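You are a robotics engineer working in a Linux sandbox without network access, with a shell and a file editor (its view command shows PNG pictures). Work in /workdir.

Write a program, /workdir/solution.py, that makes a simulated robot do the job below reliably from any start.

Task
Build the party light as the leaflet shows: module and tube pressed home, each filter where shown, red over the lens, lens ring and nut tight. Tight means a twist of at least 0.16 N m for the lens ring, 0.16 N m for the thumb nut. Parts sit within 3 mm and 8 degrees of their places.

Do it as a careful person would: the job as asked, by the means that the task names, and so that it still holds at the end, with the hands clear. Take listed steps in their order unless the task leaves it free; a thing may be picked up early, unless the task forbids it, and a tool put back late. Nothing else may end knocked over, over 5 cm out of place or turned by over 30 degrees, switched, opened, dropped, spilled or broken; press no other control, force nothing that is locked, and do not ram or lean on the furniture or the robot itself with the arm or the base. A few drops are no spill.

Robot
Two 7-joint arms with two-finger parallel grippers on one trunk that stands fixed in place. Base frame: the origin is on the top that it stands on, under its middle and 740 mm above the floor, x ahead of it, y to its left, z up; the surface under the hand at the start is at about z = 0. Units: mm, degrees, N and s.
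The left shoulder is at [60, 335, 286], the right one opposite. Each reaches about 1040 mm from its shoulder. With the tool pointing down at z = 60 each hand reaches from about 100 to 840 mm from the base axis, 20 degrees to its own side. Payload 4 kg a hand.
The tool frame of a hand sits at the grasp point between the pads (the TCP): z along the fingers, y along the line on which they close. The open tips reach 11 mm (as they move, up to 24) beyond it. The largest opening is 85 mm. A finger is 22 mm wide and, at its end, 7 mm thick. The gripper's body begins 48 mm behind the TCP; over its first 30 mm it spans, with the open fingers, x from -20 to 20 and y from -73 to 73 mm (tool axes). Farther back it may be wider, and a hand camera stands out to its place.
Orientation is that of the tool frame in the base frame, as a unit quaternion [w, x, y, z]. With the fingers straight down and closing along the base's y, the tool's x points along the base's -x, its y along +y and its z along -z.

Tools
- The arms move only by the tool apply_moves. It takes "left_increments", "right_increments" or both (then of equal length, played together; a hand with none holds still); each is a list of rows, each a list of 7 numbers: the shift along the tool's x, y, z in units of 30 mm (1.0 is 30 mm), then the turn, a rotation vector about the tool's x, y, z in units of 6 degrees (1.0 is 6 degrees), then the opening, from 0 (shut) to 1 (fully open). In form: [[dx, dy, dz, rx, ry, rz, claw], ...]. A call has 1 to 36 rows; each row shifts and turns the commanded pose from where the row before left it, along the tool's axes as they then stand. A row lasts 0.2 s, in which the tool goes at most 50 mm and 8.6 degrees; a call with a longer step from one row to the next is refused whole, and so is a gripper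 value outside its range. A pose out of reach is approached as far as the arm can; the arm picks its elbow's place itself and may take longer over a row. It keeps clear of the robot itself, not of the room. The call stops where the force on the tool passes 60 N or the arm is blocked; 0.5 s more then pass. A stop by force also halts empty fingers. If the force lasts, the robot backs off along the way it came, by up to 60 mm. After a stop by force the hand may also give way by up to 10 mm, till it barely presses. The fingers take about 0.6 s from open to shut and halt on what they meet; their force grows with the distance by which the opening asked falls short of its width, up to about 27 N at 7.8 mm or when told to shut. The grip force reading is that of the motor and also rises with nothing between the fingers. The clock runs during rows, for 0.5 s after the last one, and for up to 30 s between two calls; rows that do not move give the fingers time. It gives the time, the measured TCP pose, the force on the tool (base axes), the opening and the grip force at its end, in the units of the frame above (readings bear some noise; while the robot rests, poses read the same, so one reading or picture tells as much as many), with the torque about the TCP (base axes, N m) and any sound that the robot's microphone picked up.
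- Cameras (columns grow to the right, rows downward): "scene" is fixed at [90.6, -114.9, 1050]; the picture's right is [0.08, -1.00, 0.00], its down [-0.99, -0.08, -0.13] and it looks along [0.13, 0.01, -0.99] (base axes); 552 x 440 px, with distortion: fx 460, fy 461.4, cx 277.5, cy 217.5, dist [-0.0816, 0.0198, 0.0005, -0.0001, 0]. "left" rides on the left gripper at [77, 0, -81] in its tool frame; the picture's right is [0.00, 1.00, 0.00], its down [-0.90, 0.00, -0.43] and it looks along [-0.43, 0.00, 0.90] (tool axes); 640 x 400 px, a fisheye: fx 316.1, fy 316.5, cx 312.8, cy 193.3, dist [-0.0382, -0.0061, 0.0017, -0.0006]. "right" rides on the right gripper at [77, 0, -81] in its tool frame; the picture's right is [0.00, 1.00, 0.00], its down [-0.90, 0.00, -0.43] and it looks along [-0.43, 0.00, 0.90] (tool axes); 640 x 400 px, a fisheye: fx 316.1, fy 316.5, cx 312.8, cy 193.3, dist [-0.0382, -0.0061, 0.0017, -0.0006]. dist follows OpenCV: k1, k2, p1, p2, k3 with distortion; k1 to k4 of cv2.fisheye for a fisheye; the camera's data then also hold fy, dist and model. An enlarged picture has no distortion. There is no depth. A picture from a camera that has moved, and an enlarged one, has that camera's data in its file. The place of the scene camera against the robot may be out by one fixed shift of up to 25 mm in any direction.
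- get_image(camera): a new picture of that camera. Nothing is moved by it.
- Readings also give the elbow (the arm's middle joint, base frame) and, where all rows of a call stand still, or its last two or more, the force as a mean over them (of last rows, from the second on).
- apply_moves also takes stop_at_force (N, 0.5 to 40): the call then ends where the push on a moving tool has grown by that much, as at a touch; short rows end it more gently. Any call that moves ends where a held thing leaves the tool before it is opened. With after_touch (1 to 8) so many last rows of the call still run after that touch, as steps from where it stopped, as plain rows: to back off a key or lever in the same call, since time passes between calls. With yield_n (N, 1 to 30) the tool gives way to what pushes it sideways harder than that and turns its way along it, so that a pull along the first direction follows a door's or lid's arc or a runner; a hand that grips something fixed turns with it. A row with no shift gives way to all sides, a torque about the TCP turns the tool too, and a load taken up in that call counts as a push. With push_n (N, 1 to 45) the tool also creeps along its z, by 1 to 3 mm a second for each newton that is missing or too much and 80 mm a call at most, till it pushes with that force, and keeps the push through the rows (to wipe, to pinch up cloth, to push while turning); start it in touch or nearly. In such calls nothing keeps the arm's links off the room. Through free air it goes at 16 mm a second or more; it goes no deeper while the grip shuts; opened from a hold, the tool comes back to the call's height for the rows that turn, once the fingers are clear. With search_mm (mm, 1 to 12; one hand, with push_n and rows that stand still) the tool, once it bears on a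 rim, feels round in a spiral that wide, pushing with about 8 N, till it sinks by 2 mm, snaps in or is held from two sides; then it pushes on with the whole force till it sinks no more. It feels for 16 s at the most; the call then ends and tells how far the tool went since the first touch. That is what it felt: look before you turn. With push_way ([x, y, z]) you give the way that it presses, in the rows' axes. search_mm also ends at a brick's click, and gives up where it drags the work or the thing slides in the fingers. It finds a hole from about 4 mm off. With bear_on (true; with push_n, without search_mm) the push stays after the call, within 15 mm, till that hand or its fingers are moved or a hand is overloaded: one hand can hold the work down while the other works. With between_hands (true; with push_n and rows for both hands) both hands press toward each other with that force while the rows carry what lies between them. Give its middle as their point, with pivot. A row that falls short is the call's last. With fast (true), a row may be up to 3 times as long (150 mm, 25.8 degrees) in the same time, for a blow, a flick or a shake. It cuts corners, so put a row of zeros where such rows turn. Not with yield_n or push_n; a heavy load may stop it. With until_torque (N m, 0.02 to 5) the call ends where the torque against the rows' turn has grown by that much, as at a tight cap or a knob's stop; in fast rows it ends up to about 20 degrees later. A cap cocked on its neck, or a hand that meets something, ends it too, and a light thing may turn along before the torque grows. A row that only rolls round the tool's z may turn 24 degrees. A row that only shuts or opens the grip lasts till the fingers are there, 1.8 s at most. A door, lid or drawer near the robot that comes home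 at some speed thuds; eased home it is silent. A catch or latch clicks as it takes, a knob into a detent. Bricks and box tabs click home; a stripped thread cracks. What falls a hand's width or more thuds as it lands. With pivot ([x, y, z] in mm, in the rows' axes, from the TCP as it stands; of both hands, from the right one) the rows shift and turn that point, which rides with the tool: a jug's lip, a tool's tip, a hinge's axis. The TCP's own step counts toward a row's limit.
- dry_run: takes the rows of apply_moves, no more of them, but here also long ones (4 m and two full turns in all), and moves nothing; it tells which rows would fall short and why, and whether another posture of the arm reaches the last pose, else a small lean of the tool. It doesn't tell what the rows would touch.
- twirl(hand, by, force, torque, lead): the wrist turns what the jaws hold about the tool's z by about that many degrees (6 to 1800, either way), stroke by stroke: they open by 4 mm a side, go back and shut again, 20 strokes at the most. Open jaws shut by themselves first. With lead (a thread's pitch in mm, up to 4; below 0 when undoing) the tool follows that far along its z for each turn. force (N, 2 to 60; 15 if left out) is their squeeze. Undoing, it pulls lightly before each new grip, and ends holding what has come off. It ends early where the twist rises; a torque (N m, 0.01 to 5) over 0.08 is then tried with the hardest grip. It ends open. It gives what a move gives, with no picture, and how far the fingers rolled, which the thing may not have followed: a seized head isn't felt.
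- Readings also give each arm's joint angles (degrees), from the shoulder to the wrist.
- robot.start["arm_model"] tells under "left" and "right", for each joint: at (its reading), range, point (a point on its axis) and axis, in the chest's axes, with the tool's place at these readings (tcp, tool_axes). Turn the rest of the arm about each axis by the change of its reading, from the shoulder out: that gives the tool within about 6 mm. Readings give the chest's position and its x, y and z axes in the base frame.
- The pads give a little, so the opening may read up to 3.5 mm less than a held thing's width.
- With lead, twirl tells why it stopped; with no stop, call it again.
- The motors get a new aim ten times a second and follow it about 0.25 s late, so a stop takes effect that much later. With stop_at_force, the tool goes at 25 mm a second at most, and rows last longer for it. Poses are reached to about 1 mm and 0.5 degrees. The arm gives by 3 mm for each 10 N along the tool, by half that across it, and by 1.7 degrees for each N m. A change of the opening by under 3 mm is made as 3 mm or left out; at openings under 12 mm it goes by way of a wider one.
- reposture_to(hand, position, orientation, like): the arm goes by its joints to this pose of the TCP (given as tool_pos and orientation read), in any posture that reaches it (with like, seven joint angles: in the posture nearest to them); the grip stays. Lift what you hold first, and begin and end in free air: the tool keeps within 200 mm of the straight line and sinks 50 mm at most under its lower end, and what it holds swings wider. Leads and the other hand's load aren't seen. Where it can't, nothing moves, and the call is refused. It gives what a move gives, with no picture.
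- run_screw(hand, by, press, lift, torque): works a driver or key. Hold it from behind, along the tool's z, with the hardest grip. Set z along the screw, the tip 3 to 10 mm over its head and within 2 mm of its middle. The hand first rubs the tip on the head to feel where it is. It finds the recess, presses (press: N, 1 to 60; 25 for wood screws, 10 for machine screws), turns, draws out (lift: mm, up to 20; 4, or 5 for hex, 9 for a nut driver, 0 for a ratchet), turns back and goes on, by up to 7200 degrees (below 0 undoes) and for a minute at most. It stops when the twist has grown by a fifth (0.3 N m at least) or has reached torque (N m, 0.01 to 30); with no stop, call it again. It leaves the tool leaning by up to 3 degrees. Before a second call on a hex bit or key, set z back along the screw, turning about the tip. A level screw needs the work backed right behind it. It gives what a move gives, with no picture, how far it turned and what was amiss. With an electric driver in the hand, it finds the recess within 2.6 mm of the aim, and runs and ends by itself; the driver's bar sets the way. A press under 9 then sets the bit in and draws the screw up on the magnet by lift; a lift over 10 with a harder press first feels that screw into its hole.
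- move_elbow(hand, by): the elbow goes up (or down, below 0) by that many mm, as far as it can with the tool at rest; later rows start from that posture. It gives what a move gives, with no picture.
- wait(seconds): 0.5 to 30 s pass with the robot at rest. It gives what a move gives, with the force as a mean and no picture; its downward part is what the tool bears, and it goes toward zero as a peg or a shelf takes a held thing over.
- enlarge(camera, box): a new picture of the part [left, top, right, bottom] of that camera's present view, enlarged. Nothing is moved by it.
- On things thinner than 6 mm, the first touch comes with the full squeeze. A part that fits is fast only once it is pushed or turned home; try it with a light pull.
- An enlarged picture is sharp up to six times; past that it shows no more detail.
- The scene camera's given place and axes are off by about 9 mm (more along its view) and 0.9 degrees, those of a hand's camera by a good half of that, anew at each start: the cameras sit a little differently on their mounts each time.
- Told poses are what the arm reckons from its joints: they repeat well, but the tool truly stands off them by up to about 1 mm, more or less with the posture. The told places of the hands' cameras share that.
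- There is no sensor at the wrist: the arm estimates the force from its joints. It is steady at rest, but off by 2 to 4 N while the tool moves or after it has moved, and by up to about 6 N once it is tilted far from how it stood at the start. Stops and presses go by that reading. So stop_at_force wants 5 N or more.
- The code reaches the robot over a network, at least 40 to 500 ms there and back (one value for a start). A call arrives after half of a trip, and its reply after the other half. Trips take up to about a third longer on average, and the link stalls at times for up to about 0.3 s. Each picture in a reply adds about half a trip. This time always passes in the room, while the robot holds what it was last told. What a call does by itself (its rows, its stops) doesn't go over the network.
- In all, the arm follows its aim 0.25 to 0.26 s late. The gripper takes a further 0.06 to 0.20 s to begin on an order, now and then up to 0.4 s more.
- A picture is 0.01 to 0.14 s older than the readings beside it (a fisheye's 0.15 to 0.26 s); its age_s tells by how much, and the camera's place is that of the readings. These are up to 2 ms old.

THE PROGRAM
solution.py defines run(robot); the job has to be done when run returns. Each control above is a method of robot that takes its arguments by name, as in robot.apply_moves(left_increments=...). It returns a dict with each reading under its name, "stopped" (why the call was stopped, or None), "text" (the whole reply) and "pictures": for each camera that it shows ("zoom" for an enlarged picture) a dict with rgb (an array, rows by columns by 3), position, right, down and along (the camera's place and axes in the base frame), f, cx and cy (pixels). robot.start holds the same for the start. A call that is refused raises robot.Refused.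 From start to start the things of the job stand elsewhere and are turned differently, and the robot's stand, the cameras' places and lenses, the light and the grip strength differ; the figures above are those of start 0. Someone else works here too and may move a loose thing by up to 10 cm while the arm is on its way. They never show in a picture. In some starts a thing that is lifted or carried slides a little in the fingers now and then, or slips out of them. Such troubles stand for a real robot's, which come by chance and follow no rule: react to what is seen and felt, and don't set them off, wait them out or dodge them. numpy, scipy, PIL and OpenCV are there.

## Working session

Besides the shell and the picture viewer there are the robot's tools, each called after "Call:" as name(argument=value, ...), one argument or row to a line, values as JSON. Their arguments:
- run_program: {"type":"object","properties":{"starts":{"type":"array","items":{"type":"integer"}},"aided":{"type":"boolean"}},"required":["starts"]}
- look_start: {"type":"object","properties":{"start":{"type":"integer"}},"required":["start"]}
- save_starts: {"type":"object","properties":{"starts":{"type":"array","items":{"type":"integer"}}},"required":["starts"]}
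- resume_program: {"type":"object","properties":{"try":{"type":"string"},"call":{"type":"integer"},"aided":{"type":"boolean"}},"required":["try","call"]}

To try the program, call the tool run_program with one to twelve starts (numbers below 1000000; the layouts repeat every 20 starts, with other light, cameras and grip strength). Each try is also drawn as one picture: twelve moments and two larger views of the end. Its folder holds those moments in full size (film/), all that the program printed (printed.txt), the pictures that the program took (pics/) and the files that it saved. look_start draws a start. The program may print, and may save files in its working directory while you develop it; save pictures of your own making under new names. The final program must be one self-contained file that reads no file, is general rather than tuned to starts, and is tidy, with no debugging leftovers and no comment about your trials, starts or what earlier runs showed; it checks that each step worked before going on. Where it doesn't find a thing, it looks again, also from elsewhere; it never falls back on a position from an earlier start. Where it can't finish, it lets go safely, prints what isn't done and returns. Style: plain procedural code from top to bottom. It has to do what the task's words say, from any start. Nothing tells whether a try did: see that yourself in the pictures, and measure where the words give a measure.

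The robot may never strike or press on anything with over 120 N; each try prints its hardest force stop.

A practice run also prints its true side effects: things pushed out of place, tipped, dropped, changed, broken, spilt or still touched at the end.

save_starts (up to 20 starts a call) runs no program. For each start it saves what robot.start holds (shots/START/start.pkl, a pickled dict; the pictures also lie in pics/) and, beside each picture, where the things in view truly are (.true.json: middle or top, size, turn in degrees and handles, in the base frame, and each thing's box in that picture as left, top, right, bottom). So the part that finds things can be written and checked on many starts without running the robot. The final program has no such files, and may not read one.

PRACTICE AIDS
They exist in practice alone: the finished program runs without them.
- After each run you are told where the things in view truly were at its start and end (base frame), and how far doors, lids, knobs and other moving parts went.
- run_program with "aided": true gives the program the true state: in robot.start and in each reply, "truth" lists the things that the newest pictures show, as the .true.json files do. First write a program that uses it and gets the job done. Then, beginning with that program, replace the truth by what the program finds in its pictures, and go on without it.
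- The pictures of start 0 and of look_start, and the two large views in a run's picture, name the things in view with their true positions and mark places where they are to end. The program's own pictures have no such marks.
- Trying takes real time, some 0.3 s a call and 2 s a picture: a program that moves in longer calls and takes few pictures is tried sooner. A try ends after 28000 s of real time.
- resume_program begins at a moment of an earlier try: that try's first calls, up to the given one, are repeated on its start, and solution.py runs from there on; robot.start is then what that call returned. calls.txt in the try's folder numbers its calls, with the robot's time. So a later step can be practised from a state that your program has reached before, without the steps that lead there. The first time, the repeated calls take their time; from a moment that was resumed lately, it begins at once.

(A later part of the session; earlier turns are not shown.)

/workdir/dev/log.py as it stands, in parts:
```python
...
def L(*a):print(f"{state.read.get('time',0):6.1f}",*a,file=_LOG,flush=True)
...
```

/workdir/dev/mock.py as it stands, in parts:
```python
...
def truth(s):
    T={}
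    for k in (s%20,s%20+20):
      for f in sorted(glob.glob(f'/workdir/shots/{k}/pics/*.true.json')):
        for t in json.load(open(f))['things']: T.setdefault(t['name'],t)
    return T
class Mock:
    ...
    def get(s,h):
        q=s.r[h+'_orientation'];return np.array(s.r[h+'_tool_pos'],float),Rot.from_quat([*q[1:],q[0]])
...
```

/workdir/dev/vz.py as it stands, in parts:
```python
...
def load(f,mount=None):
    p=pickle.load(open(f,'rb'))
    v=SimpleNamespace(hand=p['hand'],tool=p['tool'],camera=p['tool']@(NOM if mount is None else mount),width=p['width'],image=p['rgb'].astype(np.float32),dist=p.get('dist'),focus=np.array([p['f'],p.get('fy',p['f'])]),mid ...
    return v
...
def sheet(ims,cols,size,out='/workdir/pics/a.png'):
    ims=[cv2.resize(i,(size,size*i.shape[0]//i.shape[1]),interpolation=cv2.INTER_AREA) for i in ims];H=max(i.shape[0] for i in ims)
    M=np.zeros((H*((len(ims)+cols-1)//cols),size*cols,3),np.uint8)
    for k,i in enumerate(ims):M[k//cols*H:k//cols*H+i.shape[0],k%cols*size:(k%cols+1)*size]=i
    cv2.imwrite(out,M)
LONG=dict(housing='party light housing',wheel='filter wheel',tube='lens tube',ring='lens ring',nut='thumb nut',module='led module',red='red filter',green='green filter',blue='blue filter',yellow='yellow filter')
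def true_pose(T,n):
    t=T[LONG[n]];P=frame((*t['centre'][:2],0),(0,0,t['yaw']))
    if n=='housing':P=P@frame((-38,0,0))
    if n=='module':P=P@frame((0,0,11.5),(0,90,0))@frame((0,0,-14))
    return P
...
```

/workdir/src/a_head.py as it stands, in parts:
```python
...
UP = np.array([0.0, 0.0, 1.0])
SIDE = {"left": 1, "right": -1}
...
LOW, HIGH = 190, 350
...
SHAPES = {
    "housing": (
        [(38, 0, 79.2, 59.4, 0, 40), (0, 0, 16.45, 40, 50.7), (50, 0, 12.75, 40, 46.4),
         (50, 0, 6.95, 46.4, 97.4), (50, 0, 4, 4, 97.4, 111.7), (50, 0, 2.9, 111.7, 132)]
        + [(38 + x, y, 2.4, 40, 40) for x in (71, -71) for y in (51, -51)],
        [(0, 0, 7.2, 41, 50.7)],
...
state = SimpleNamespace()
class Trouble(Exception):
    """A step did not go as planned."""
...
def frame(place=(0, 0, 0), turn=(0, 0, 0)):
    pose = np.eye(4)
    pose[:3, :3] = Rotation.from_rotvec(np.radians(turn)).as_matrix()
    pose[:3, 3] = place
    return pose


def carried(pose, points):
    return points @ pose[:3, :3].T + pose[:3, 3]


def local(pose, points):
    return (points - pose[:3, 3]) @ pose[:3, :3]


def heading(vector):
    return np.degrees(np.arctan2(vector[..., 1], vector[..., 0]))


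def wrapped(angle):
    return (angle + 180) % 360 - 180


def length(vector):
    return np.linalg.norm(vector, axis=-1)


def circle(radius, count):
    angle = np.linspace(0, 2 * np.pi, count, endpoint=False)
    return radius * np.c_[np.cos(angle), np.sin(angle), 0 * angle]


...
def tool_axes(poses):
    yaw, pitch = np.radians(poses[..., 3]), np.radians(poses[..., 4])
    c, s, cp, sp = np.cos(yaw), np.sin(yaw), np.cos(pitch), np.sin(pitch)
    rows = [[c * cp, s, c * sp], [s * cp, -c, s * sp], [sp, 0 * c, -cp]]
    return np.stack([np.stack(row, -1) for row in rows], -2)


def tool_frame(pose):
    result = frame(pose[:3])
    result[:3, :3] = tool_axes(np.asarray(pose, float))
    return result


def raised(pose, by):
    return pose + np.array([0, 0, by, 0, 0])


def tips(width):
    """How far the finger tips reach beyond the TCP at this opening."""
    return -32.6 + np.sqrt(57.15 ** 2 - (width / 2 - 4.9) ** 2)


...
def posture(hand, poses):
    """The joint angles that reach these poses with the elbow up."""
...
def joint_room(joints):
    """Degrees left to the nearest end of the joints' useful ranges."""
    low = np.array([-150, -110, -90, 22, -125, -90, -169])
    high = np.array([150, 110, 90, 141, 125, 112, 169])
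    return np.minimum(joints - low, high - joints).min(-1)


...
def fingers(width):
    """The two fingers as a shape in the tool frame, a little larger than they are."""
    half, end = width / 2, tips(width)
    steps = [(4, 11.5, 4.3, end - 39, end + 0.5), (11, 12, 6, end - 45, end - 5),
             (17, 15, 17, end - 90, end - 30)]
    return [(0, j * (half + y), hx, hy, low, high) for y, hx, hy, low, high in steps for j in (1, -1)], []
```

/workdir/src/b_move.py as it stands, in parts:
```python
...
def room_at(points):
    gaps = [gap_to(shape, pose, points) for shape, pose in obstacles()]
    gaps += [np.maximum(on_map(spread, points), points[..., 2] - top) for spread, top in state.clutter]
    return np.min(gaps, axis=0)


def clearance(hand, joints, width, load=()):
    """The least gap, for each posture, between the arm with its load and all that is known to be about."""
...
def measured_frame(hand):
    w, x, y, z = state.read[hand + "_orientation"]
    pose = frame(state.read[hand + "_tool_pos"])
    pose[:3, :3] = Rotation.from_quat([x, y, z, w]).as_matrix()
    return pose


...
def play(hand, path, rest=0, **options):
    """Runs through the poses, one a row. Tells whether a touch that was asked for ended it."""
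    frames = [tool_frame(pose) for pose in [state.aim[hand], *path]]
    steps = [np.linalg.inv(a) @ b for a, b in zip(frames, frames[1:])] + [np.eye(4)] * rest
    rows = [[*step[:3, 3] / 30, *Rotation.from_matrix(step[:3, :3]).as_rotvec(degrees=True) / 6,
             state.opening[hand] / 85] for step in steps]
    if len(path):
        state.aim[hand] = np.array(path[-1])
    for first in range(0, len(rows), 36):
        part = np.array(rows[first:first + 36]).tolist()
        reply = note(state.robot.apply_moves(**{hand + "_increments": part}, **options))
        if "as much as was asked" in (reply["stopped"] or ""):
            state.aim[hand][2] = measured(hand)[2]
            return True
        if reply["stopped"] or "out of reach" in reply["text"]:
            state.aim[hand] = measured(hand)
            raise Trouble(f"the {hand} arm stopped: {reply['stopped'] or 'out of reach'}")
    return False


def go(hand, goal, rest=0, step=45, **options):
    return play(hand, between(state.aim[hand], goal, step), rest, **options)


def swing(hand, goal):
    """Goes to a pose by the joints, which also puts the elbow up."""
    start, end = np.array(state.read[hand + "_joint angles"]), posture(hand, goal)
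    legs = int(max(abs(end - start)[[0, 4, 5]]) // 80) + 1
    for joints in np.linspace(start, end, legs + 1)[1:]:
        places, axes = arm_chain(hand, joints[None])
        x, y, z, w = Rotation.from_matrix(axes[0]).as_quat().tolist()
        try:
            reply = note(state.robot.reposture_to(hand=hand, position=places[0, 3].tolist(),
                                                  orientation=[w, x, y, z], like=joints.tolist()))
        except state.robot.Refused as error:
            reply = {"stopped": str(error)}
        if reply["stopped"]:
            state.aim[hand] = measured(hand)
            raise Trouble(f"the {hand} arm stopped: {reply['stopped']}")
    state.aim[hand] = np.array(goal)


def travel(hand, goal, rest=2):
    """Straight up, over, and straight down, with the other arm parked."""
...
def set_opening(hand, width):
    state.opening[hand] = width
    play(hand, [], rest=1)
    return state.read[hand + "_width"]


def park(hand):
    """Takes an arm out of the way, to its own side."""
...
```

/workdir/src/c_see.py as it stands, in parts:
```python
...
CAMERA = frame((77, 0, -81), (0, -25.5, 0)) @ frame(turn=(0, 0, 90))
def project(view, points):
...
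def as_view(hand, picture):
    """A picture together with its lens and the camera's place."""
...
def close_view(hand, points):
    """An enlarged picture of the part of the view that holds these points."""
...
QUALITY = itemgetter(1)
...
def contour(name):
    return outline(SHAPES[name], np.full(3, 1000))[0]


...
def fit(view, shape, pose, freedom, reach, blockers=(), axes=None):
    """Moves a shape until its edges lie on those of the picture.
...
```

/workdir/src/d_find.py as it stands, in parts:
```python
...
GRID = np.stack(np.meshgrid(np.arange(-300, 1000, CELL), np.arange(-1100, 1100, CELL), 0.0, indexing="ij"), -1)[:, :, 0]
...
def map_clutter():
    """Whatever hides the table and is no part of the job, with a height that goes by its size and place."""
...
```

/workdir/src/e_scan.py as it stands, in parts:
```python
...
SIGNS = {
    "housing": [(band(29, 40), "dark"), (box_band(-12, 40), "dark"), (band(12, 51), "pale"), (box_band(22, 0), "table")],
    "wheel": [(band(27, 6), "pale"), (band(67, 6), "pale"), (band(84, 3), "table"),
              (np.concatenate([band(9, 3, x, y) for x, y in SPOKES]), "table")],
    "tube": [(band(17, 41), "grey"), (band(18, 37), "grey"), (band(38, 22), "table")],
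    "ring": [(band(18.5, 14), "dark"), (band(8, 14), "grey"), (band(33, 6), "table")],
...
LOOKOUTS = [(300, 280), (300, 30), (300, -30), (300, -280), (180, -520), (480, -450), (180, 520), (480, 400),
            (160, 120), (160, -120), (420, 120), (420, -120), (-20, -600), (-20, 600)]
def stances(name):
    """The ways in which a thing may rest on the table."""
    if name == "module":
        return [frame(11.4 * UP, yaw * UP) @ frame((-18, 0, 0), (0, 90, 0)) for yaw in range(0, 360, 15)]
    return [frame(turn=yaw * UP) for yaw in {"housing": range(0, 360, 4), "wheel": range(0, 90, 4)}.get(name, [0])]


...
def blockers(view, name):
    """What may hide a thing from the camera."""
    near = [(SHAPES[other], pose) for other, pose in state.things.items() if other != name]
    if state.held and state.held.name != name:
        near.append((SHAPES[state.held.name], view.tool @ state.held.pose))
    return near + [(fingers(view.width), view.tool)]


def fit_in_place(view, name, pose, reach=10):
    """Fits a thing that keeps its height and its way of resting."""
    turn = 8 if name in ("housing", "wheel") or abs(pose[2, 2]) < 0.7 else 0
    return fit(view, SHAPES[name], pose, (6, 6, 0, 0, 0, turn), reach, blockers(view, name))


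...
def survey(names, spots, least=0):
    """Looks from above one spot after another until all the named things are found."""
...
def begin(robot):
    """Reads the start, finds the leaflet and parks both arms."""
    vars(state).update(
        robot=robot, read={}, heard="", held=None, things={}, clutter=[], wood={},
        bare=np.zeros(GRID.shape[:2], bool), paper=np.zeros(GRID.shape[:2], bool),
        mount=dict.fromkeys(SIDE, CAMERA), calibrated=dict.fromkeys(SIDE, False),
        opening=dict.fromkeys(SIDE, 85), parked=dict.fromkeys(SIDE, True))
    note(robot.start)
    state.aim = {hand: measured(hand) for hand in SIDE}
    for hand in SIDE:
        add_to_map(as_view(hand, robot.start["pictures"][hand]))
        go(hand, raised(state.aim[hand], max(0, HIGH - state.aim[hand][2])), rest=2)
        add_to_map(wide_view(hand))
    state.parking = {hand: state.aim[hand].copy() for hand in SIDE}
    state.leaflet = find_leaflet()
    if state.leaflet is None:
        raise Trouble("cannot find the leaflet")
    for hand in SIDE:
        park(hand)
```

```bash
cd /workdir && sed -i '/^    return pose, quality$/d' src/c_see.py && cat > src/f_plan.py <<'E'


# ---------------------------------------------------------------- choosing grips

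def part(width, pads, base, seat, rim, rest, push):
    """A part's width in the fingers and how far above its foot they end; what it is mounted on, and where;
    the heights of its foot on the rim of that place and when it is in; the force that puts it in."""
    return SimpleNamespace(**locals())


PARTS = {
    "module": part(22.8, 11, "housing", (0, 0, 41.5), 51, 41.5, 26),
    "tube": part(40.2, 14, "housing", (0, 0, 40), 51, 40, 28),
    "ring": part(43.8, 4, "housing", (0, 0, 74), 82, 79, 7),
    "wheel": part(24.6, 8, "housing", (50, 0, 97.4), 132, 97.4, 7),
    "red": part(31.6, 8.5, "wheel", (-50, 0, 0), 103.4, 97.4, 7),
    "yellow": part(31.6, 8.5, "wheel", (0, 50, 0), 103.4, 97.4, 7),
    "blue": part(31.6, 8.5, "wheel", (50, 0, 0), 103.4, 97.4, 7),
    "green": part(31.6, 8.5, "wheel", (0, -50, 0), 103.4, 97.4, 7),
    "nut": part(28.2, 4, "wheel", (0, 0, 24), 132, 127, 7),
}
SPARE = 14


def seat_of(name):
    return state.things[PARTS[name].base] @ frame(PARTS[name].seat)


def rest_of(name):
    """Where a part comes to rest when it is put in, before any screwing."""
    pose = seat_of(name)
    pose[2, 3] = PARTS[name].rest
    return pose


def grip_for(name, lean):
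    """The pose of a part in the tool frame, when the fingers lean so far from its axis."""
    c, s = np.cos(np.radians(lean)), np.sin(np.radians(lean))
    tip = tool_frame([11 * c * s * abs(s), 0, PARTS[name].pads + 11 * abs(s), 0, lean])
    return np.linalg.inv(tip @ frame(-tips(PARTS[name].width) * UP))


def tool_poses(grip, pose, step=10):
    """The tool poses, all round, at which a part held with this grip has this pose."""
    lean = np.degrees(np.arctan2(grip[0, 2], -grip[2, 2]))
    if abs(pose[2, 2]) > 0.7:
        spin = heading((tool_frame([0, 0, 0, 0, lean]) @ grip)[:3, 0])
        yaws = heading(pose[:3, 0]) - spin + np.arange(0, 360, step)
    else:
        yaws = heading(pose[:3, 2]) + np.array([0, 180])
    ahead = pose[0, 2] * np.cos(np.radians(yaws)) + pose[1, 2] * np.sin(np.radians(yaws))
    poses = np.c_[np.zeros((len(yaws), 3)), yaws, wrapped(lean - np.degrees(np.arctan2(ahead, pose[2, 2])))]
    poses[:, :3] = pose[:3, 3] - tool_axes(poses) @ grip[:3, 3]
    return poses


def nearest_yaw(poses, yaw):
    return poses[np.argmin(abs(wrapped(poses[:, 3] - yaw)))]


def hover(poses):
    return np.maximum(raised(poses, 45), [-np.inf, -np.inf, LOW, -np.inf, -np.inf])


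def costs(hand, poses, width):
    """How awkward each pose is for an arm; endless where it is out of reach or too close to something."""
    joints = posture(hand, raised(poses, 8))
    room = np.minimum(joint_room(posture(hand, poses)), joint_room(posture(hand, hover(poses))))
    gap, usable = np.zeros(len(poses)), (room > 2) & (abs(poses[:, 4]) < 70)
    if usable.any():
        gap[usable] = clearance(hand, joints[usable], width)
    cost = abs(poses[:, 4]) - 2 * np.minimum(gap, 25) - np.minimum(room, 20)
    return np.where(gap > 6, cost + state.dice.normal(0, 6 * state.setbacks, len(poses)), np.inf)


def placing_costs(hand, name, poses, goal):
    """On the housing the camera is best kept on the side away from the shaft."""
    cost = costs(hand, poses, PARTS[name].width + SPARE)
    if goal[2, 3] > 30:
        way = goal[:3, 3] - carried(state.things["housing"], np.array([50, 0, 0]))
        way = way if length(way[:2]) > 20 else -state.things["housing"][:3, 0]
        cost += abs(wrapped(poses[:, 3] - heading(way))) * (0.3 if name == "wheel" else 0.08)
    return cost


def plan_move(name, pose, goal):
    """The cost, hand, grip and tool pose for taking a part so that it can be put at the goal."""
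    best = (np.inf, None, None, None)
    turning = abs(pose[2, 2] - goal[2, 2]) > 0.5 or abs(pose[2, 2]) < 0.7
    for hand in SIDE:
        for lean in (35, -35, 45, -45, 55, -55, 65, -65) if turning else (0, 15, -15, 30, -30, 42, -42):
            grip = grip_for(name, lean)
            takes, puts = tool_poses(grip, pose), tool_poses(grip, goal)
            taking = costs(hand, takes, PARTS[name].width + SPARE)
            if taking.min() < np.inf:
                putting = placing_costs(hand, name, puts, goal)
                total = taking + (np.tile(putting.reshape(4, 9).min(0), 4) if name == "wheel" else putting.min())
                best = min(best, (total.min() + 10 * state.parked[hand], hand, grip, takes[total.argmin()]),
                           key=itemgetter(0))
    return best


def free_spots(name):
    """Places on the table with room for a part, the nearest to the housing first."""
    spots = GRID[::12, ::12].reshape(-1, 3)
    spots = spots[room_at(spots + 5 * UP) > SHAPES[name][0][0][2] + 45]
    return spots[np.argsort(length(spots - state.things["housing"][:3, 3]))]


def way_station(name):
    """Where to put a part down so that a second grip can take it to its place."""
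    pose, options = state.things[name], []
    for spot in free_spots(name)[:60]:
        for stance in stances(name)[::2]:
            station = frame(spot) @ stance
            first = plan_move(name, pose, station)[0]
            second = plan_move(name, station, rest_of(name))[0] if first < np.inf else np.inf
            if second < np.inf:
                options.append((first + 2 * second, station))
        if len(options) >= 8:
            break
    if not options:
        raise Trouble(f"cannot reach the {name}")
    return min(options, key=itemgetter(0))[1]


def screwing_range(name):
    """A hand, the pose at which its strokes begin, and how far it can turn clockwise from there."""
    poses, options = tool_poses(grip_for(name, 0), seat_of(name) @ frame(1 * UP))[::-1], []
    for hand in SIDE:
        usable = np.tile(costs(hand, poses, PARTS[name].width + 10) < np.inf, 2)
        for first in range(36):
            sweep = 10 * np.cumprod(usable[first:first + 29]).sum() - 10
            options.append((min(sweep, 110) + sweep / 20 - 15 * state.parked[hand], hand, poses[first], sweep))
    _, hand, pose, sweep = max(options, key=itemgetter(0))
    if sweep < 40:
        raise Trouble(f"no room to turn the {name}")
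    return hand, pose, sweep
E
cat > src/g_act.py <<'E'


# ---------------------------------------------------------------- handling parts

def look(hand, name, pose):
    return close_view(hand, carried(pose, 1.15 * contour(name)))


def find(name):
    """Looks for a thing from above where it last was, and then from farther and farther away."""
    last = state.last[name][:2, 3]
    survey([name], [last, *sorted(LOOKOUTS, key=lambda spot: length(spot - last))])


def lose(name, pose, why):
    state.things.pop(name, None)
    state.last[name] = pose
    return Trouble(f"the {name} {why}")


def is_held(hand, name):
    return abs(state.read[hand + "_width"] - PARTS[name].width) < 3.5


def pick(name, hand, grip, pose):
    """Measures a part from just above, grips it and lifts it."""
    width, believed = PARTS[name].width, state.things[name]
    set_opening(hand, width + SPARE)
    travel(hand, raised(pose, 70))
    seen, quality = fit_in_place(look(hand, name, believed), name, believed)
    if quality < 0.55:
        raise lose(name, believed, "is not where it was")
    state.things[name] = seen
    planned, pose = pose, nearest_yaw(tool_poses(grip, seen), pose[3])
    if length(pose[:3] - planned[:3]) > 8:
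        raise Trouble(f"the {name} has moved")
    pitch = np.radians(pose[4])
    pose[2] = max(pose[2], 2 + tips(width) * np.cos(pitch) + 11 * abs(np.sin(pitch)))
    go(hand, raised(pose, 50))
    if go(hand, pose, rest=2, step=5, stop_at_force=8):
        raise lose(name, seen, "or something near it is in the fingers' way")
    set_opening(hand, 0)
    if not is_held(hand, name):
        raise lose(name, seen, "was missed")
    state.held = SimpleNamespace(name=name, hand=hand, pose=np.linalg.inv(measured_frame(hand)) @ state.things.pop(name))
    state.held.pose[1, 3] = 0
    go(hand, hover(pose), step=20)


def measure_grip():
    """Finds how the part sits in the fingers."""
    held = state.held
    if not is_held(held.hand, held.name):
        raise Trouble(f"the {held.name} has left the fingers")
    view = look(held.hand, held.name, measured_frame(held.hand) @ held.pose)
    shape, pose, axes = SHAPES[held.name], view.tool @ held.pose, view.tool[:3, :3]
    spin, hidden = 3 if held.name == "wheel" else 0, [(fingers(view.width), view.tool)]
    pose, quality = fit(view, shape, pose, (2, 0.5, 0, 0, 2, spin), 4, hidden, axes)
    slid, better = max((fit(view, shape, pose @ frame(turn=local(frame(turn=(0, 0, 0)) @ pose, pose[:3, 3] + turn * axes[:, 1])),
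                            (5, 0.5, 5, 0, 10, spin), 12, hidden, axes) for turn in (0,)), key=QUALITY)
    if better > quality + 0.1:
        pose, quality = slid, better
    if quality < 0.4:
        raise Trouble(f"cannot see how the {held.name} is held")
    held.pose = np.linalg.inv(view.tool) @ pose


def measure_base(hand, name):
    """Measures the housing or the mounted wheel, and moves what is mounted on it along."""
    believed = state.things[name]
    pose, quality = fit_in_place(look(hand, name, believed), name, believed, reach=6)
    if quality < 0.45:
        raise Trouble(f"the {name} is not where it was")
    for other in [name, *state.done[state.done.index(name) + 1:]]:
        state.things[other] = pose @ np.linalg.inv(believed) @ state.things[other]


def carry_to(goal):
    """Brings the held part over a goal."""
    held = state.held
    poses = tool_poses(held.pose, goal, 90 if held.name == "wheel" else 10)
    cost = placing_costs(held.hand, held.name, poses, goal)
    if cost.min() == np.inf:
        raise Trouble(f"cannot put the {held.name} there with this grip")
    travel(held.hand, hover(poses[cost.argmin()]), rest=3)
    measure_grip()


def pose_for(goal):
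    """The tool pose, near the present one, that puts the held part at a goal."""
    return nearest_yaw(tool_poses(state.held.pose, goal), state.aim[state.held.hand][3])


def foot_height():
    return (measured_frame(state.held.hand) @ state.held.pose)[2, 3]


def release(pose):
    """Opens the fingers and draws them up."""
    hand, name = state.held.hand, state.held.name
    state.held, state.things[name] = None, pose
    set_opening(hand, PARTS[name].width + SPARE - 3)
    go(hand, hover(state.aim[hand]), rest=2, step=15)


def put_down(station):
    carry_to(station)
    pose = pose_for(station)
    go(state.held.hand, hover(pose))
    if go(state.held.hand, raised(pose, 8), step=10, stop_at_force=8) and foot_height() > station[2, 3] + 12:
        raise Trouble("something is in the way")
    go(state.held.hand, raised(pose, -1), step=1.5, stop_at_force=6)
    release(station)


def seat(name):
    """Lowers the held part into its place; where it meets the rim, tries a little to each side."""
    hand, spec = state.held.hand, PARTS[name]
    pose, clear = pose_for(rest_of(name)), spec.rim - spec.rest + 4
    go(hand, hover(pose))
    if go(hand, raised(pose, clear), step=10, stop_at_force=8):
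        raise Trouble(f"something is in the way of the {name}")
    for count, shift in enumerate([np.zeros(3), *circle(1.1, 6), *circle(2.2, 9)]):
        attempt = pose + [*shift, (0, 2, -2)[count % 3] * (name == "wheel"), 0]
        go(hand, raised(attempt, state.aim[hand][2] - pose[2]), rest=1)
        go(hand, raised(attempt, -1.5 if spec.push < 10 else -14), rest=2, step=1.5, stop_at_force=spec.push)
        if not is_held(hand, name):
            raise Trouble(f"the {name} has left the fingers")
        L('   seat', name, count, 'foot %.1f' % foot_height(), state.read[hand + '_wrist_force'])
        if foot_height() < spec.rest + 1.8:
            return
        go(hand, raised(state.aim[hand], 4))
    raise Trouble(f"the {name} does not go in")


def check(hand, name, goal, tolerance):
    """Looks whether a part that has been let go sits where it should."""
    view, hidden = look(hand, name, goal), None
    hidden, spin = blockers(view, name), 3 if name == "wheel" else 0
    pose, quality = max((fit(view, SHAPES[name], frame(z * UP) @ goal, (1, 1, 2, 0, 0, spin), 3, hidden)
                         for z in (0, 3, 6, 9)), key=QUALITY)
    L('   check', name, local(goal, pose[:3, 3]), 'q %.2f' % quality)
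    if quality < 0.45:
        raise lose(name, goal, "is not at its place")
    state.things[name] = pose if name == "wheel" else goal
    if length(pose[:3, 3] - goal[:3, 3]) > tolerance:
        state.things[name] = pose
        raise Trouble(f"the {name} is not home")


def mount(name):
    """Takes a part, by way of another spot if one grip will not do, and puts it in its place."""
    for _ in range(4):
        if state.held:
            break
        if name not in state.things:
            find(name)
        cost, *plan = plan_move(name, state.things[name], rest_of(name))
        if cost < np.inf:
            pick(name, *plan)
        else:
            station = way_station(name)
            pick(name, *plan_move(name, state.things[name], station)[1:])
            put_down(station)
    hand = state.held.hand
    carry_to(rest_of(name))
    measure_base(hand, PARTS[name].base)
    seat(name)
    release(rest_of(name))
    check(hand, name, rest_of(name), 3)


def twist(hand):
    return state.read[hand + "_moment"][2]


def tighten(name):
    """Turns a part clockwise, stroke by stroke and bearing down on it, until the twist stays high."""
    hand, start, sweep = screwing_range(name)
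    opening = PARTS[name].width + 9
    set_opening(hand, opening)
    travel(hand, hover(start))
    measure_base(hand, PARTS[name].base)
    start = nearest_yaw(tool_poses(grip_for(name, 0), seat_of(name) @ frame(1 * UP)), start[3])
    idle, turned, high = [twist(hand)], 0, 0
    if go(hand, start, rest=1, step=8, stop_at_force=8):
        raise Trouble(f"something is in the way of the {name}")
    while high < 3:
        if turned > 4500:
            raise Trouble(f"the {name} does not get tight")
        idle.append(twist(hand))
        set_opening(hand, 0)
        if not is_held(hand, name):
            raise lose(name, seat_of(name), "was missed")
        go(hand, raised(start, -2.5))
        stroke = 0
        while stroke < sweep and high < 3:
            step = min(10 if high else 40, sweep - stroke)
            roll(hand, -step)
            stroke += step
            high = high + 1 if twist(hand) - np.median(idle) > 0.25 else 0
            L('   twist', turned + stroke, '%.2f' % (twist(hand) - np.median(idle)), state.read[hand + '_wrist_force'], state.read[hand + '_tool_pos'], state.read[hand + '_width'])
        turned += stroke
        if high == 3 and name == "ring":
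            go(hand, raised(start + [0, 0, 0, -stroke, 0], -14), step=1.5, stop_at_force=24)
        set_opening(hand, opening)
        idle.append(twist(hand))
        if high < 3:
            go(hand, raised(state.aim[hand], 2.5))
            roll(hand, stroke)
    go(hand, hover(state.aim[hand]), rest=2, step=15)
    check(hand, name, seat_of(name), 2.5)


def back_off():
    """After a setback: opens fingers that hold nothing, and lifts the hands."""
    for hand in SIDE:
        held = state.held if state.held and state.held.hand == hand else None
        if held and not is_held(hand, held.name):
            state.last[held.name], state.held, held = measured_frame(hand), None, None
        if not held and state.opening[hand] == 0:
            set_opening(hand, min(85, max(30, state.read[hand + "_width"] + 10)))
        if state.aim[hand][2] < LOW + 20:
            go(hand, hover(state.aim[hand]), step=15)


def persist(action, name):
    """Tries a step again after each setback, a limited number of times."""
    for state.setbacks in range(8):
        try:
            return action(name)
        except Trouble as trouble:
            print(f"{trouble}; trying again")
            back_off()
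    raise Trouble(f"gave up on the {name}")


def run(robot):
    try:
        begin(robot)
        survey(list(SIGNS), LOOKOUTS, least=3)
        for name in PARTS:
            persist(mount, name)
            if name in ("ring", "nut"):
                persist(tighten, name)
            state.done.append(name)
    except Trouble as trouble:
        print(f"{trouble}. Not done: {', '.join(name for name in PARTS if name not in state.done)}")
    for hand in SIDE:
        if not state.parked[hand]:
            park(hand)
    print("done", state.done)
E
python3 - <<'E'
s=open('src/b_move.py').read()
s=s.replace("part = np.array(rows[first:first + 36]).tolist()","part = np.round(rows[first:first + 36], 7).tolist()")
s=s.replace('''def swing(''','''def roll(hand, by):
    """Turns an upright hand about its own axis."""
    turns = np.linspace(0, by, int(np.ceil(abs(by) / 22)) + 1)[1:]
    play(hand, [state.aim[hand] + [0, 0, 0, turn, 0] for turn in turns])


def swing(''')
open('src/b_move.py','w').write(s)
s=open('src/e_scan.py').read()
s=s.replace('''clutter=[], wood={},
''','''clutter=[], wood={},
        last={}, done=["housing"], setbacks=0, dice=np.random.default_rng(0),
''')
open('src/e_scan.py','w').write(s)
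s=open('src/g_act.py').read()
a=s.index('    slid, better = max(');b=s.index('    if better > quality')
s=s[:a]+"    slid, better = fit(view, shape, pose, (5, 0.5, 5, 0, 10, spin), 12, hidden, axes)\n"+s[b:]
s=s.replace('''    view, hidden = look(hand, name, goal), None
''','''    view = look(hand, name, goal)
''')
open('src/g_act.py','w').write(s)
E
cat > dev/m2.py <<'E'
exec(open('/workdir/dev/vz.py').read());exec(open('/workdir/dev/mock.py').read())
def world(s):
    r=Mock(s);global wide_view
    wide_view=lambda hand:SimpleNamespace(**{**vars(as_view(hand,r.start['pictures'][hand])),'camera':CAM[hand]})
    state.read=r.start;CAM={h:measured_frame(h)@CAMERA for h in SIDE};begin(r);T=truth(s)
    state.things={n:true_pose(T,n) for n in LONG}
    state.bare=(GRID[...,0]>-100)
    for k,t in T.items():
        if k not in LONG.values() and k!='leaflet':state.bare&=length(GRID[...,:2]-t['centre'][:2])>t['size'][0]/2
    map_clutter();return T
for s in map(int,sys.argv[1:]):
  for mh in ([None] if not os.environ.get('MH') else range(0,360,45)):
    T=world(s);t=time.time();out=[]
    if mh is not None:state.things['module']=frame((*T['led module']['centre'][:2],11.5),(0,0,mh))@frame(turn=(0,90,0))@frame((0,0,-14))
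    for n in PARTS:
        try:
            c,h,g,p=plan_move(n,state.things[n],rest_of(n));pre=''
            if c==np.inf:
                S=way_station(n);c,h,g,p=plan_move(n,state.things[n],S);pre=f'[{h[0]}{p[4]:.0f} {c:.0f}>{S[0,3]:.0f},{S[1,3]:.0f}]';state.things[n]=S
                c,h,g,p=plan_move(n,state.things[n],rest_of(n))
            out.append(f'{n[:3]}{pre}:{h[0]}{p[4]:.0f}({c:.0f})')
            state.things[n]=seat_of(n)
            if n in('ring','nut'):h,p,sw=screwing_range(n);out.append(f'{h[0]}sw{sw}')
        except Trouble as e:out.append('!!'+str(e));state.things[n]=seat_of(n)
        if mh is not None:break
    print(s,*out,round(time.time()-t))
E
python3 dev/m2.py $(seq 0 19)
```

```text
0 !!cannot reach the module tub:l0(-92) rin:r0(-111) lsw100 whe:r-15(-64) red:l0(-112) yel:l0(-112) blu:l0(-112) gre:l0(-106) nut:r0(-111) lsw280 8
1 !!cannot reach the module tub:r0(-92) rin:l0(-107) lsw100 whe:r0(-101) red:l0(-95) yel:l0(-111) blu:l0(-112) gre:l0(-112) nut:r0(-112) lsw280 16
2 mod:r45(-22) tub:l0(-92) rin:r0(-112) lsw100 whe:r0(-101) red:l0(-112) yel:l0(-112) blu:l-30(-54) gre:r0(-112) nut:l0(-111) lsw280 1
3 mod:l35(-16) tub:r-15(-66) rin:l0(-106) lsw100 whe:r0(-101) red:l0(-109) yel:r0(-112) blu:r0(-112) gre:r0(-88) nut:r0(-112) lsw280 1
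4 mod:r35(-0) tub:r0(-92) rin:l0(-112) lsw100 whe:r0(-101) red:r0(-106) yel:l0(-112) blu:l15(-85) gre:r15(-85) nut:r0(-112) lsw280 1
5 !!cannot reach the module tub:r0(-92) rin:r0(-112) lsw100 whe:l0(-101) red:l-15(-85) yel:l0(-112) blu:r0(-112) gre:r0(-112) nut:r0(-112) lsw280 11
6 mod:r55(14) tub:r0(-92) rin:r0(-111) lsw100 whe:r0(-91) red:l-15(-71) yel:r0(-112) blu:l0(-112) gre:r-15(-75) nut:l0(-108) lsw280 1
7 mod:r25(-32) tub:r-15(-81) rin:l0(-107) lsw100 whe:l0(-100) red:l0(-104) yel:l15(-77) blu:l0(-112) gre:l0(-112) nut:r0(-105) lsw280 1
8 !!cannot reach the module tub:l0(-92) rin:r0(-104) lsw100 whe:r0(-92) red:l-15(-66) yel:l0(-111) blu:l0(-112) gre:r0(-109) nut:r0(-112) lsw280 17
9 mod:l-35(-11) tub:r0(-92) rin:r-15(-81) lsw100 whe:l0(-87) red:l-15(-80) yel:l-30(-55) blu:l0(-112) gre:l0(-112) nut:r0(-112) lsw280 1
10 !!cannot reach the module tub:l-15(-66) rin:l0(-112) lsw100 whe:r15(-54) red:l30(-56) yel:r-30(-30) blu:l15(-64) gre:l0(-112) nut:l0(-112) lsw280 9
11 mod:l25(-19) tub:l0(-80) rin:r0(-112) lsw100 whe:r0(-101) red:r15(-85) yel:l-15(-85) blu:l0(-112) gre:r0(-112) nut:l-42(-19) lsw280 1
12 mod:l25(-12) tub:r0(-92) rin:r0(-112) lsw100 whe:l0(-93) red:l15(-75) yel:l0(-102) blu:l-15(-80) !!cannot reach the green nut:r0(-112) lsw280 3
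13 mod:r35(-28) tub:l0(-86) rin:r15(-80) lsw100 whe:l0(-101) red:l0(-112) yel:l-30(-44) blu:l0(-101) gre:l0(-112) nut:r0(-112) lsw280 1
14 !!cannot reach the module tub:l-15(-81) rin:r0(-112) lsw100 whe:r0(-90) red:r0(-112) yel:r0(-102) blu:l0(-112) gre:r0(-112) nut:r0(-109) lsw280 15
15 !!cannot reach the module tub:r0(-89) rin:r0(-110) lsw100 whe:r0(-80) red:l0(-109) yel:l0(-112) blu:l0(-112) gre:l0(-105) nut:l0(-111) lsw280 15
16 mod:l35(-22) tub:r0(-74) rin:r-15(-48) rsw100 whe:r0(-101) red:r-15(-72) yel:r0(-112) blu:r0(-112) gre:r0(-107) nut:r-15(-70) rsw280 1
17 mod:l35(-26) tub:r0(-92) rin:r0(-112) lsw100 whe:r0(-96) red:l-15(-85) yel:l0(-112) blu:r0(-112) gre:r0(-112) nut:l0(-110) lsw280 1
18 !!cannot reach the module tub:l0(-92) rin:r0(-100) lsw100 whe:l0(-101) red:l0(-112) yel:l0(-112) blu:l0(-112) gre:r0(-112) nut:r0(-112) lsw280 21
19 mod[l-25 -75>66,-92]:l45(4) tub:r-15(-71) rin:r0(-112) lsw100 whe:r0(-101) red:r0(-112) yel:l0(-105) blu:l0(-112) gre:r-15(-78) nut:r0(-106) lsw280 3
```

```bash
cd /workdir && cat > dev/m3.py <<'E'
src=open('/workdir/dev/m2.py').read();exec(src[:src.index('for s in map')])
for s,n in [(0,'module'),(1,'module'),(5,'module'),(12,'green')]:
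    T=world(s);print(s,T[LONG[n]]['centre'],T[LONG[n]]['yaw'])
    for h in SIDE:
        for lean in ((35,55,65,-35,-55,-65) if n=='module' else (0,15,30,-15,-30)):
            g=grip_for(n,lean);P=tool_poses(g,state.things[n]);J=posture(h,P)
            gap=clearance(h,posture(h,raised(P,8)),PARTS[n].width+14);r=np.minimum(joint_room(J),joint_room(posture(h,hover(P))))
            k=[i for i in range(len(P)) if abs(P[i,4])<70];k=max(k,key=lambda i:min(gap[i],r[i]))
            print('  ',h,lean,P[k].round(),J[k].round(),'room %.0f gap %.0f'%(r[k],gap[k]),'puts',(placing_costs(h,n,tool_poses(g,rest_of(n)),rest_of(n))<np.inf).sum())
E
python3 dev/m3.py
```

```text
0 [142.0, 150.0, 12.0] 93.0
   left 35 [141. 173.  22.  93. -55.] [ -55.   90.    0.  164. -127.   39.  110.] room -24 gap -38 puts 13
   left 55 [141. 170.  27.  93. -35.] [ -13.   94.    0.  180. -146.   87.  101.] room -39 gap -3 puts 6
   left 65 [141. 167.  30.  93. -25.] [  23.   73.    0.  180. -158.   86.   59.] room -39 gap -4 puts 4
   left -35 [141. 173.  22. 273.  55.] [ -55.   90.    0.  164. -127.   39.  -70.] room -24 gap -28 puts 13
   left -55 [141. 170.  27. 273.  35.] [ -13.   94.    0.  180. -146.   87.  -79.] room -39 gap 3 puts 6
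   left -65 [141. 167.  30. 273.  25.] [  23.   73.    0.  180. -158.   86. -121.] room -39 gap -4 puts 2
   right 35 [141. 173.  22.  93. -55.] [ 85.  96.   0.   0.  10. 138.  12.] room -38 gap -50 puts 12
   right 55 [141. 170.  27.  93. -35.] [84. 71.  0. 45.  5. 98.  8.] room -5 gap -38 puts 7
   right 65 [141. 167.  30.  93. -25.] [83. 62.  0. 62.  4. 81.  8.] room 12 gap -24 puts 4
   right -35 [141. 173.  22. 273.  55.] [  85.   96.    0.    0.   10.  138. -168.] room -38 gap -50 puts 12
   right -55 [141. 170.  27. 273.  35.] [  84.   71.    0.   45.    5.   98. -172.] room -5 gap -38 puts 11
   right -65 [141. 167.  30. 273.  25.] [  83.   62.    0.   62.    4.   81. -172.] room -3 gap -24 puts 5
1 [240.0, -70.0, 12.0] 75.0
   left 35 [246. -48.  22.  75. -55.] [  28.   59.    0.  135. -111.   59.   16.] room 6 gap -44 puts 3
   left 55 [245. -51.  27.  75. -35.] [  42.   43.    0.  132. -111.   33.   -7.] room 9 gap -25 puts 2
   left 65 [244. -53.  30.  75. -25.] [ 50.  38.   0. 128. -93.  20. -34.] room 13 gap -10 puts 0
   left -35 [246. -48.  22. 255.  55.] [  28.   59.    0.  135. -111.   59. -164.] room 5 gap -44 puts 3
   left -55 [245. -51.  27. 255.  35.] [  42.   43.    0.  132. -111.   33.  173.] room -4 gap -25 puts 4
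   left -65 [244. -53.  30. 255.  25.] [ 50.  38.   0. 128. -93.  20. 146.] room 13 gap -18 puts 0
   right 35 [246. -48.  22.  75. -55.] [64. 68.  0. 74.  9. 93.  7.] room 3 gap -44 puts 4
   right 55 [245. -51.  27.  75. -35.] [63. 52.  0. 94.  7. 68.  7.] room 23 gap -25 puts 0
   right 65 [244. -53.  30.  75. -25.] [ 62.  45.   0. 104.   7.  55.   8.] room 33 gap -10 puts 0
   right -35 [246. -48.  22. 255.  55.] [  64.   68.    0.   74.    9.   93. -173.] room -4 gap -44 puts 4
   right -55 [245. -51.  27. 255.  35.] [  63.   52.    0.   94.    7.   68. -173.] room -4 gap -25 puts 0
   right -65 [244. -53.  30. 255.  25.] [  62.   45.    0.  104.    7.   55. -172.] room -3 gap -18 puts 0
5 [521.0, 312.0, 12.0] -44.0
   left 35 [538. 296.  22. -44. -55.] [ 18.  81.   0.  37.  23. 112.  25.] room -12 gap -103 puts 12
   left 55 [535. 298.  27. -44. -35.] [14. 63.  0. 65. 17. 83. 23.] room 11 gap -56 puts 6
   left 65 [533. 300.  30. -44. -25.] [12. 56.  0. 77. 14. 70. 25.] room 23 gap -49 puts 2
   left -35 [538. 296.  22. 136.  55.] [  18.   81.    0.   37.   23.  112. -155.] room -12 gap -103 puts 17
   left -55 [535. 298.  27. 136.  35.] [  14.   63.    0.   65.   17.   83. -157.] room 11 gap -30 puts 8
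   left -65 [533. 300.  30. 136.  25.] [  12.   56.    0.   77.   14.   70. -155.] room 14 gap -19 puts 5
   right 35 [538. 296.  22. -44. -55.] [ 34.  96.   0.   0. -54.  96. -78.] room -22 gap -70 puts 11
   right 55 [535. 298.  27. -44. -35.] [ 40.  90.   0.   0. -35.  93. -85.] room -22 gap -48 puts 6
   right 65 [533. 300.  30. -44. -25.] [ 44.  88.   0.   0. -25.  93. -89.] room -22 gap -34 puts 2
   right -35 [538. 296.  22. 136.  55.] [ 34.  96.   0.   0. -54.  96. 102.] room -22 gap -61 puts 11
   right -55 [535. 298.  27. 136.  35.] [ 40.  90.   0.   0. -35.  93.  95.] room -22 gap -11 puts 8
   right -65 [533. 300.  30. 136.  25.] [ 44.  88.   0.   0. -25.  93.  91.] room -22 gap 2 puts 5
12 [91.0, 43.0, 9.0] 179.0
   left 0 [ 91.  43.  32. 349.   0.] [ 84.  31.   0. 136.   0.  13. -73.] room 5 gap -6 puts 27
   left 15 [ 96.  40.  34. 509.  15.] [ 73.  35.   0. 125. -19.  32. 156.] room 13 gap 1 puts 24
   left 30 [ 99.  38.  34. 509.  30.] [ 65.  43.   0. 114. -21.  50. 164.] room 5 gap 7 puts 17
   left -15 [ 96.  41.  34. 339. -15.] [ 71.  35.   0. 127. -23.  30. -28.] room 14 gap 6 puts 24
   left -30 [ 99.  38.  34. 329. -30.] [ 65.  43.   0. 114. -21.  50. -16.] room 27 gap 7 puts 16
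   right 0 [ 91.  43.  32. 349.   0.] [ 85.  36.   0. 120.  -0.  24. -96.] room 21 gap -6 puts 0
   right 15 [ 94.  48.  34. 239.  15.] [ 80.  42.   0. 105.  -7.  47. 164.] room 5 gap 3 puts 2
   right 30 [ 99.  38.  34. 509.  30.] [ 59.  40.   0. 128. -70.  32. 156.] room 13 gap 7 puts 5
   right -15 [ 95.  47.  34. 409. -15.] [ 79.  42.   0. 106. -10.  45. -22.] room 35 gap 7 puts 8
   right -30 [ 99.  38.  34. 329. -30.] [ 59.  40.   0. 128. -70.  32. -24.] room 13 gap 7 puts 15
```

```bash
cd /workdir && cat > dev/t6.py <<'E'
exec(open('/workdir/dev/vz.py').read())
M=pickle.load(open('dev/mounts.pkl','rb'));ims=[]
S=([(0,0,62,0,110),(-80,0,110,32,0,450)],[])
for f in sorted(glob.glob('runs/024_start[26]/v*trunk.pkl')):
    v=load(f);v=load(f,M[f.split('/')[1],v.hand]);im=np.clip(255*(v.image/255)**.6,0,255)[...,::-1].astype(np.uint8).copy()
    im=cv2.resize(im,None,fx=2,fy=2,interpolation=cv2.INTER_CUBIC)
    for r,z,c in((45,0,(0,255,0)),(45,50,(0,255,255)),(45,100,(0,0,255))):
        for p in project(v,circle(r,40)+z*UP):cv2.circle(im,tuple((p*2).astype(int).tolist()),1,c,-1)
    ims.append(im)
sheet(ims[:2]+[cv2.resize(cv2.imread('shots/36/pics/000_scene.png')[100:260,130:290],(640,400)),cv2.resize(cv2.imread('shots/16/pics/000_scene.png')[130:370,0:240],(640,640))[200:600]],2,800)
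E
python3 dev/t6.py
```

```text
(no output)
```

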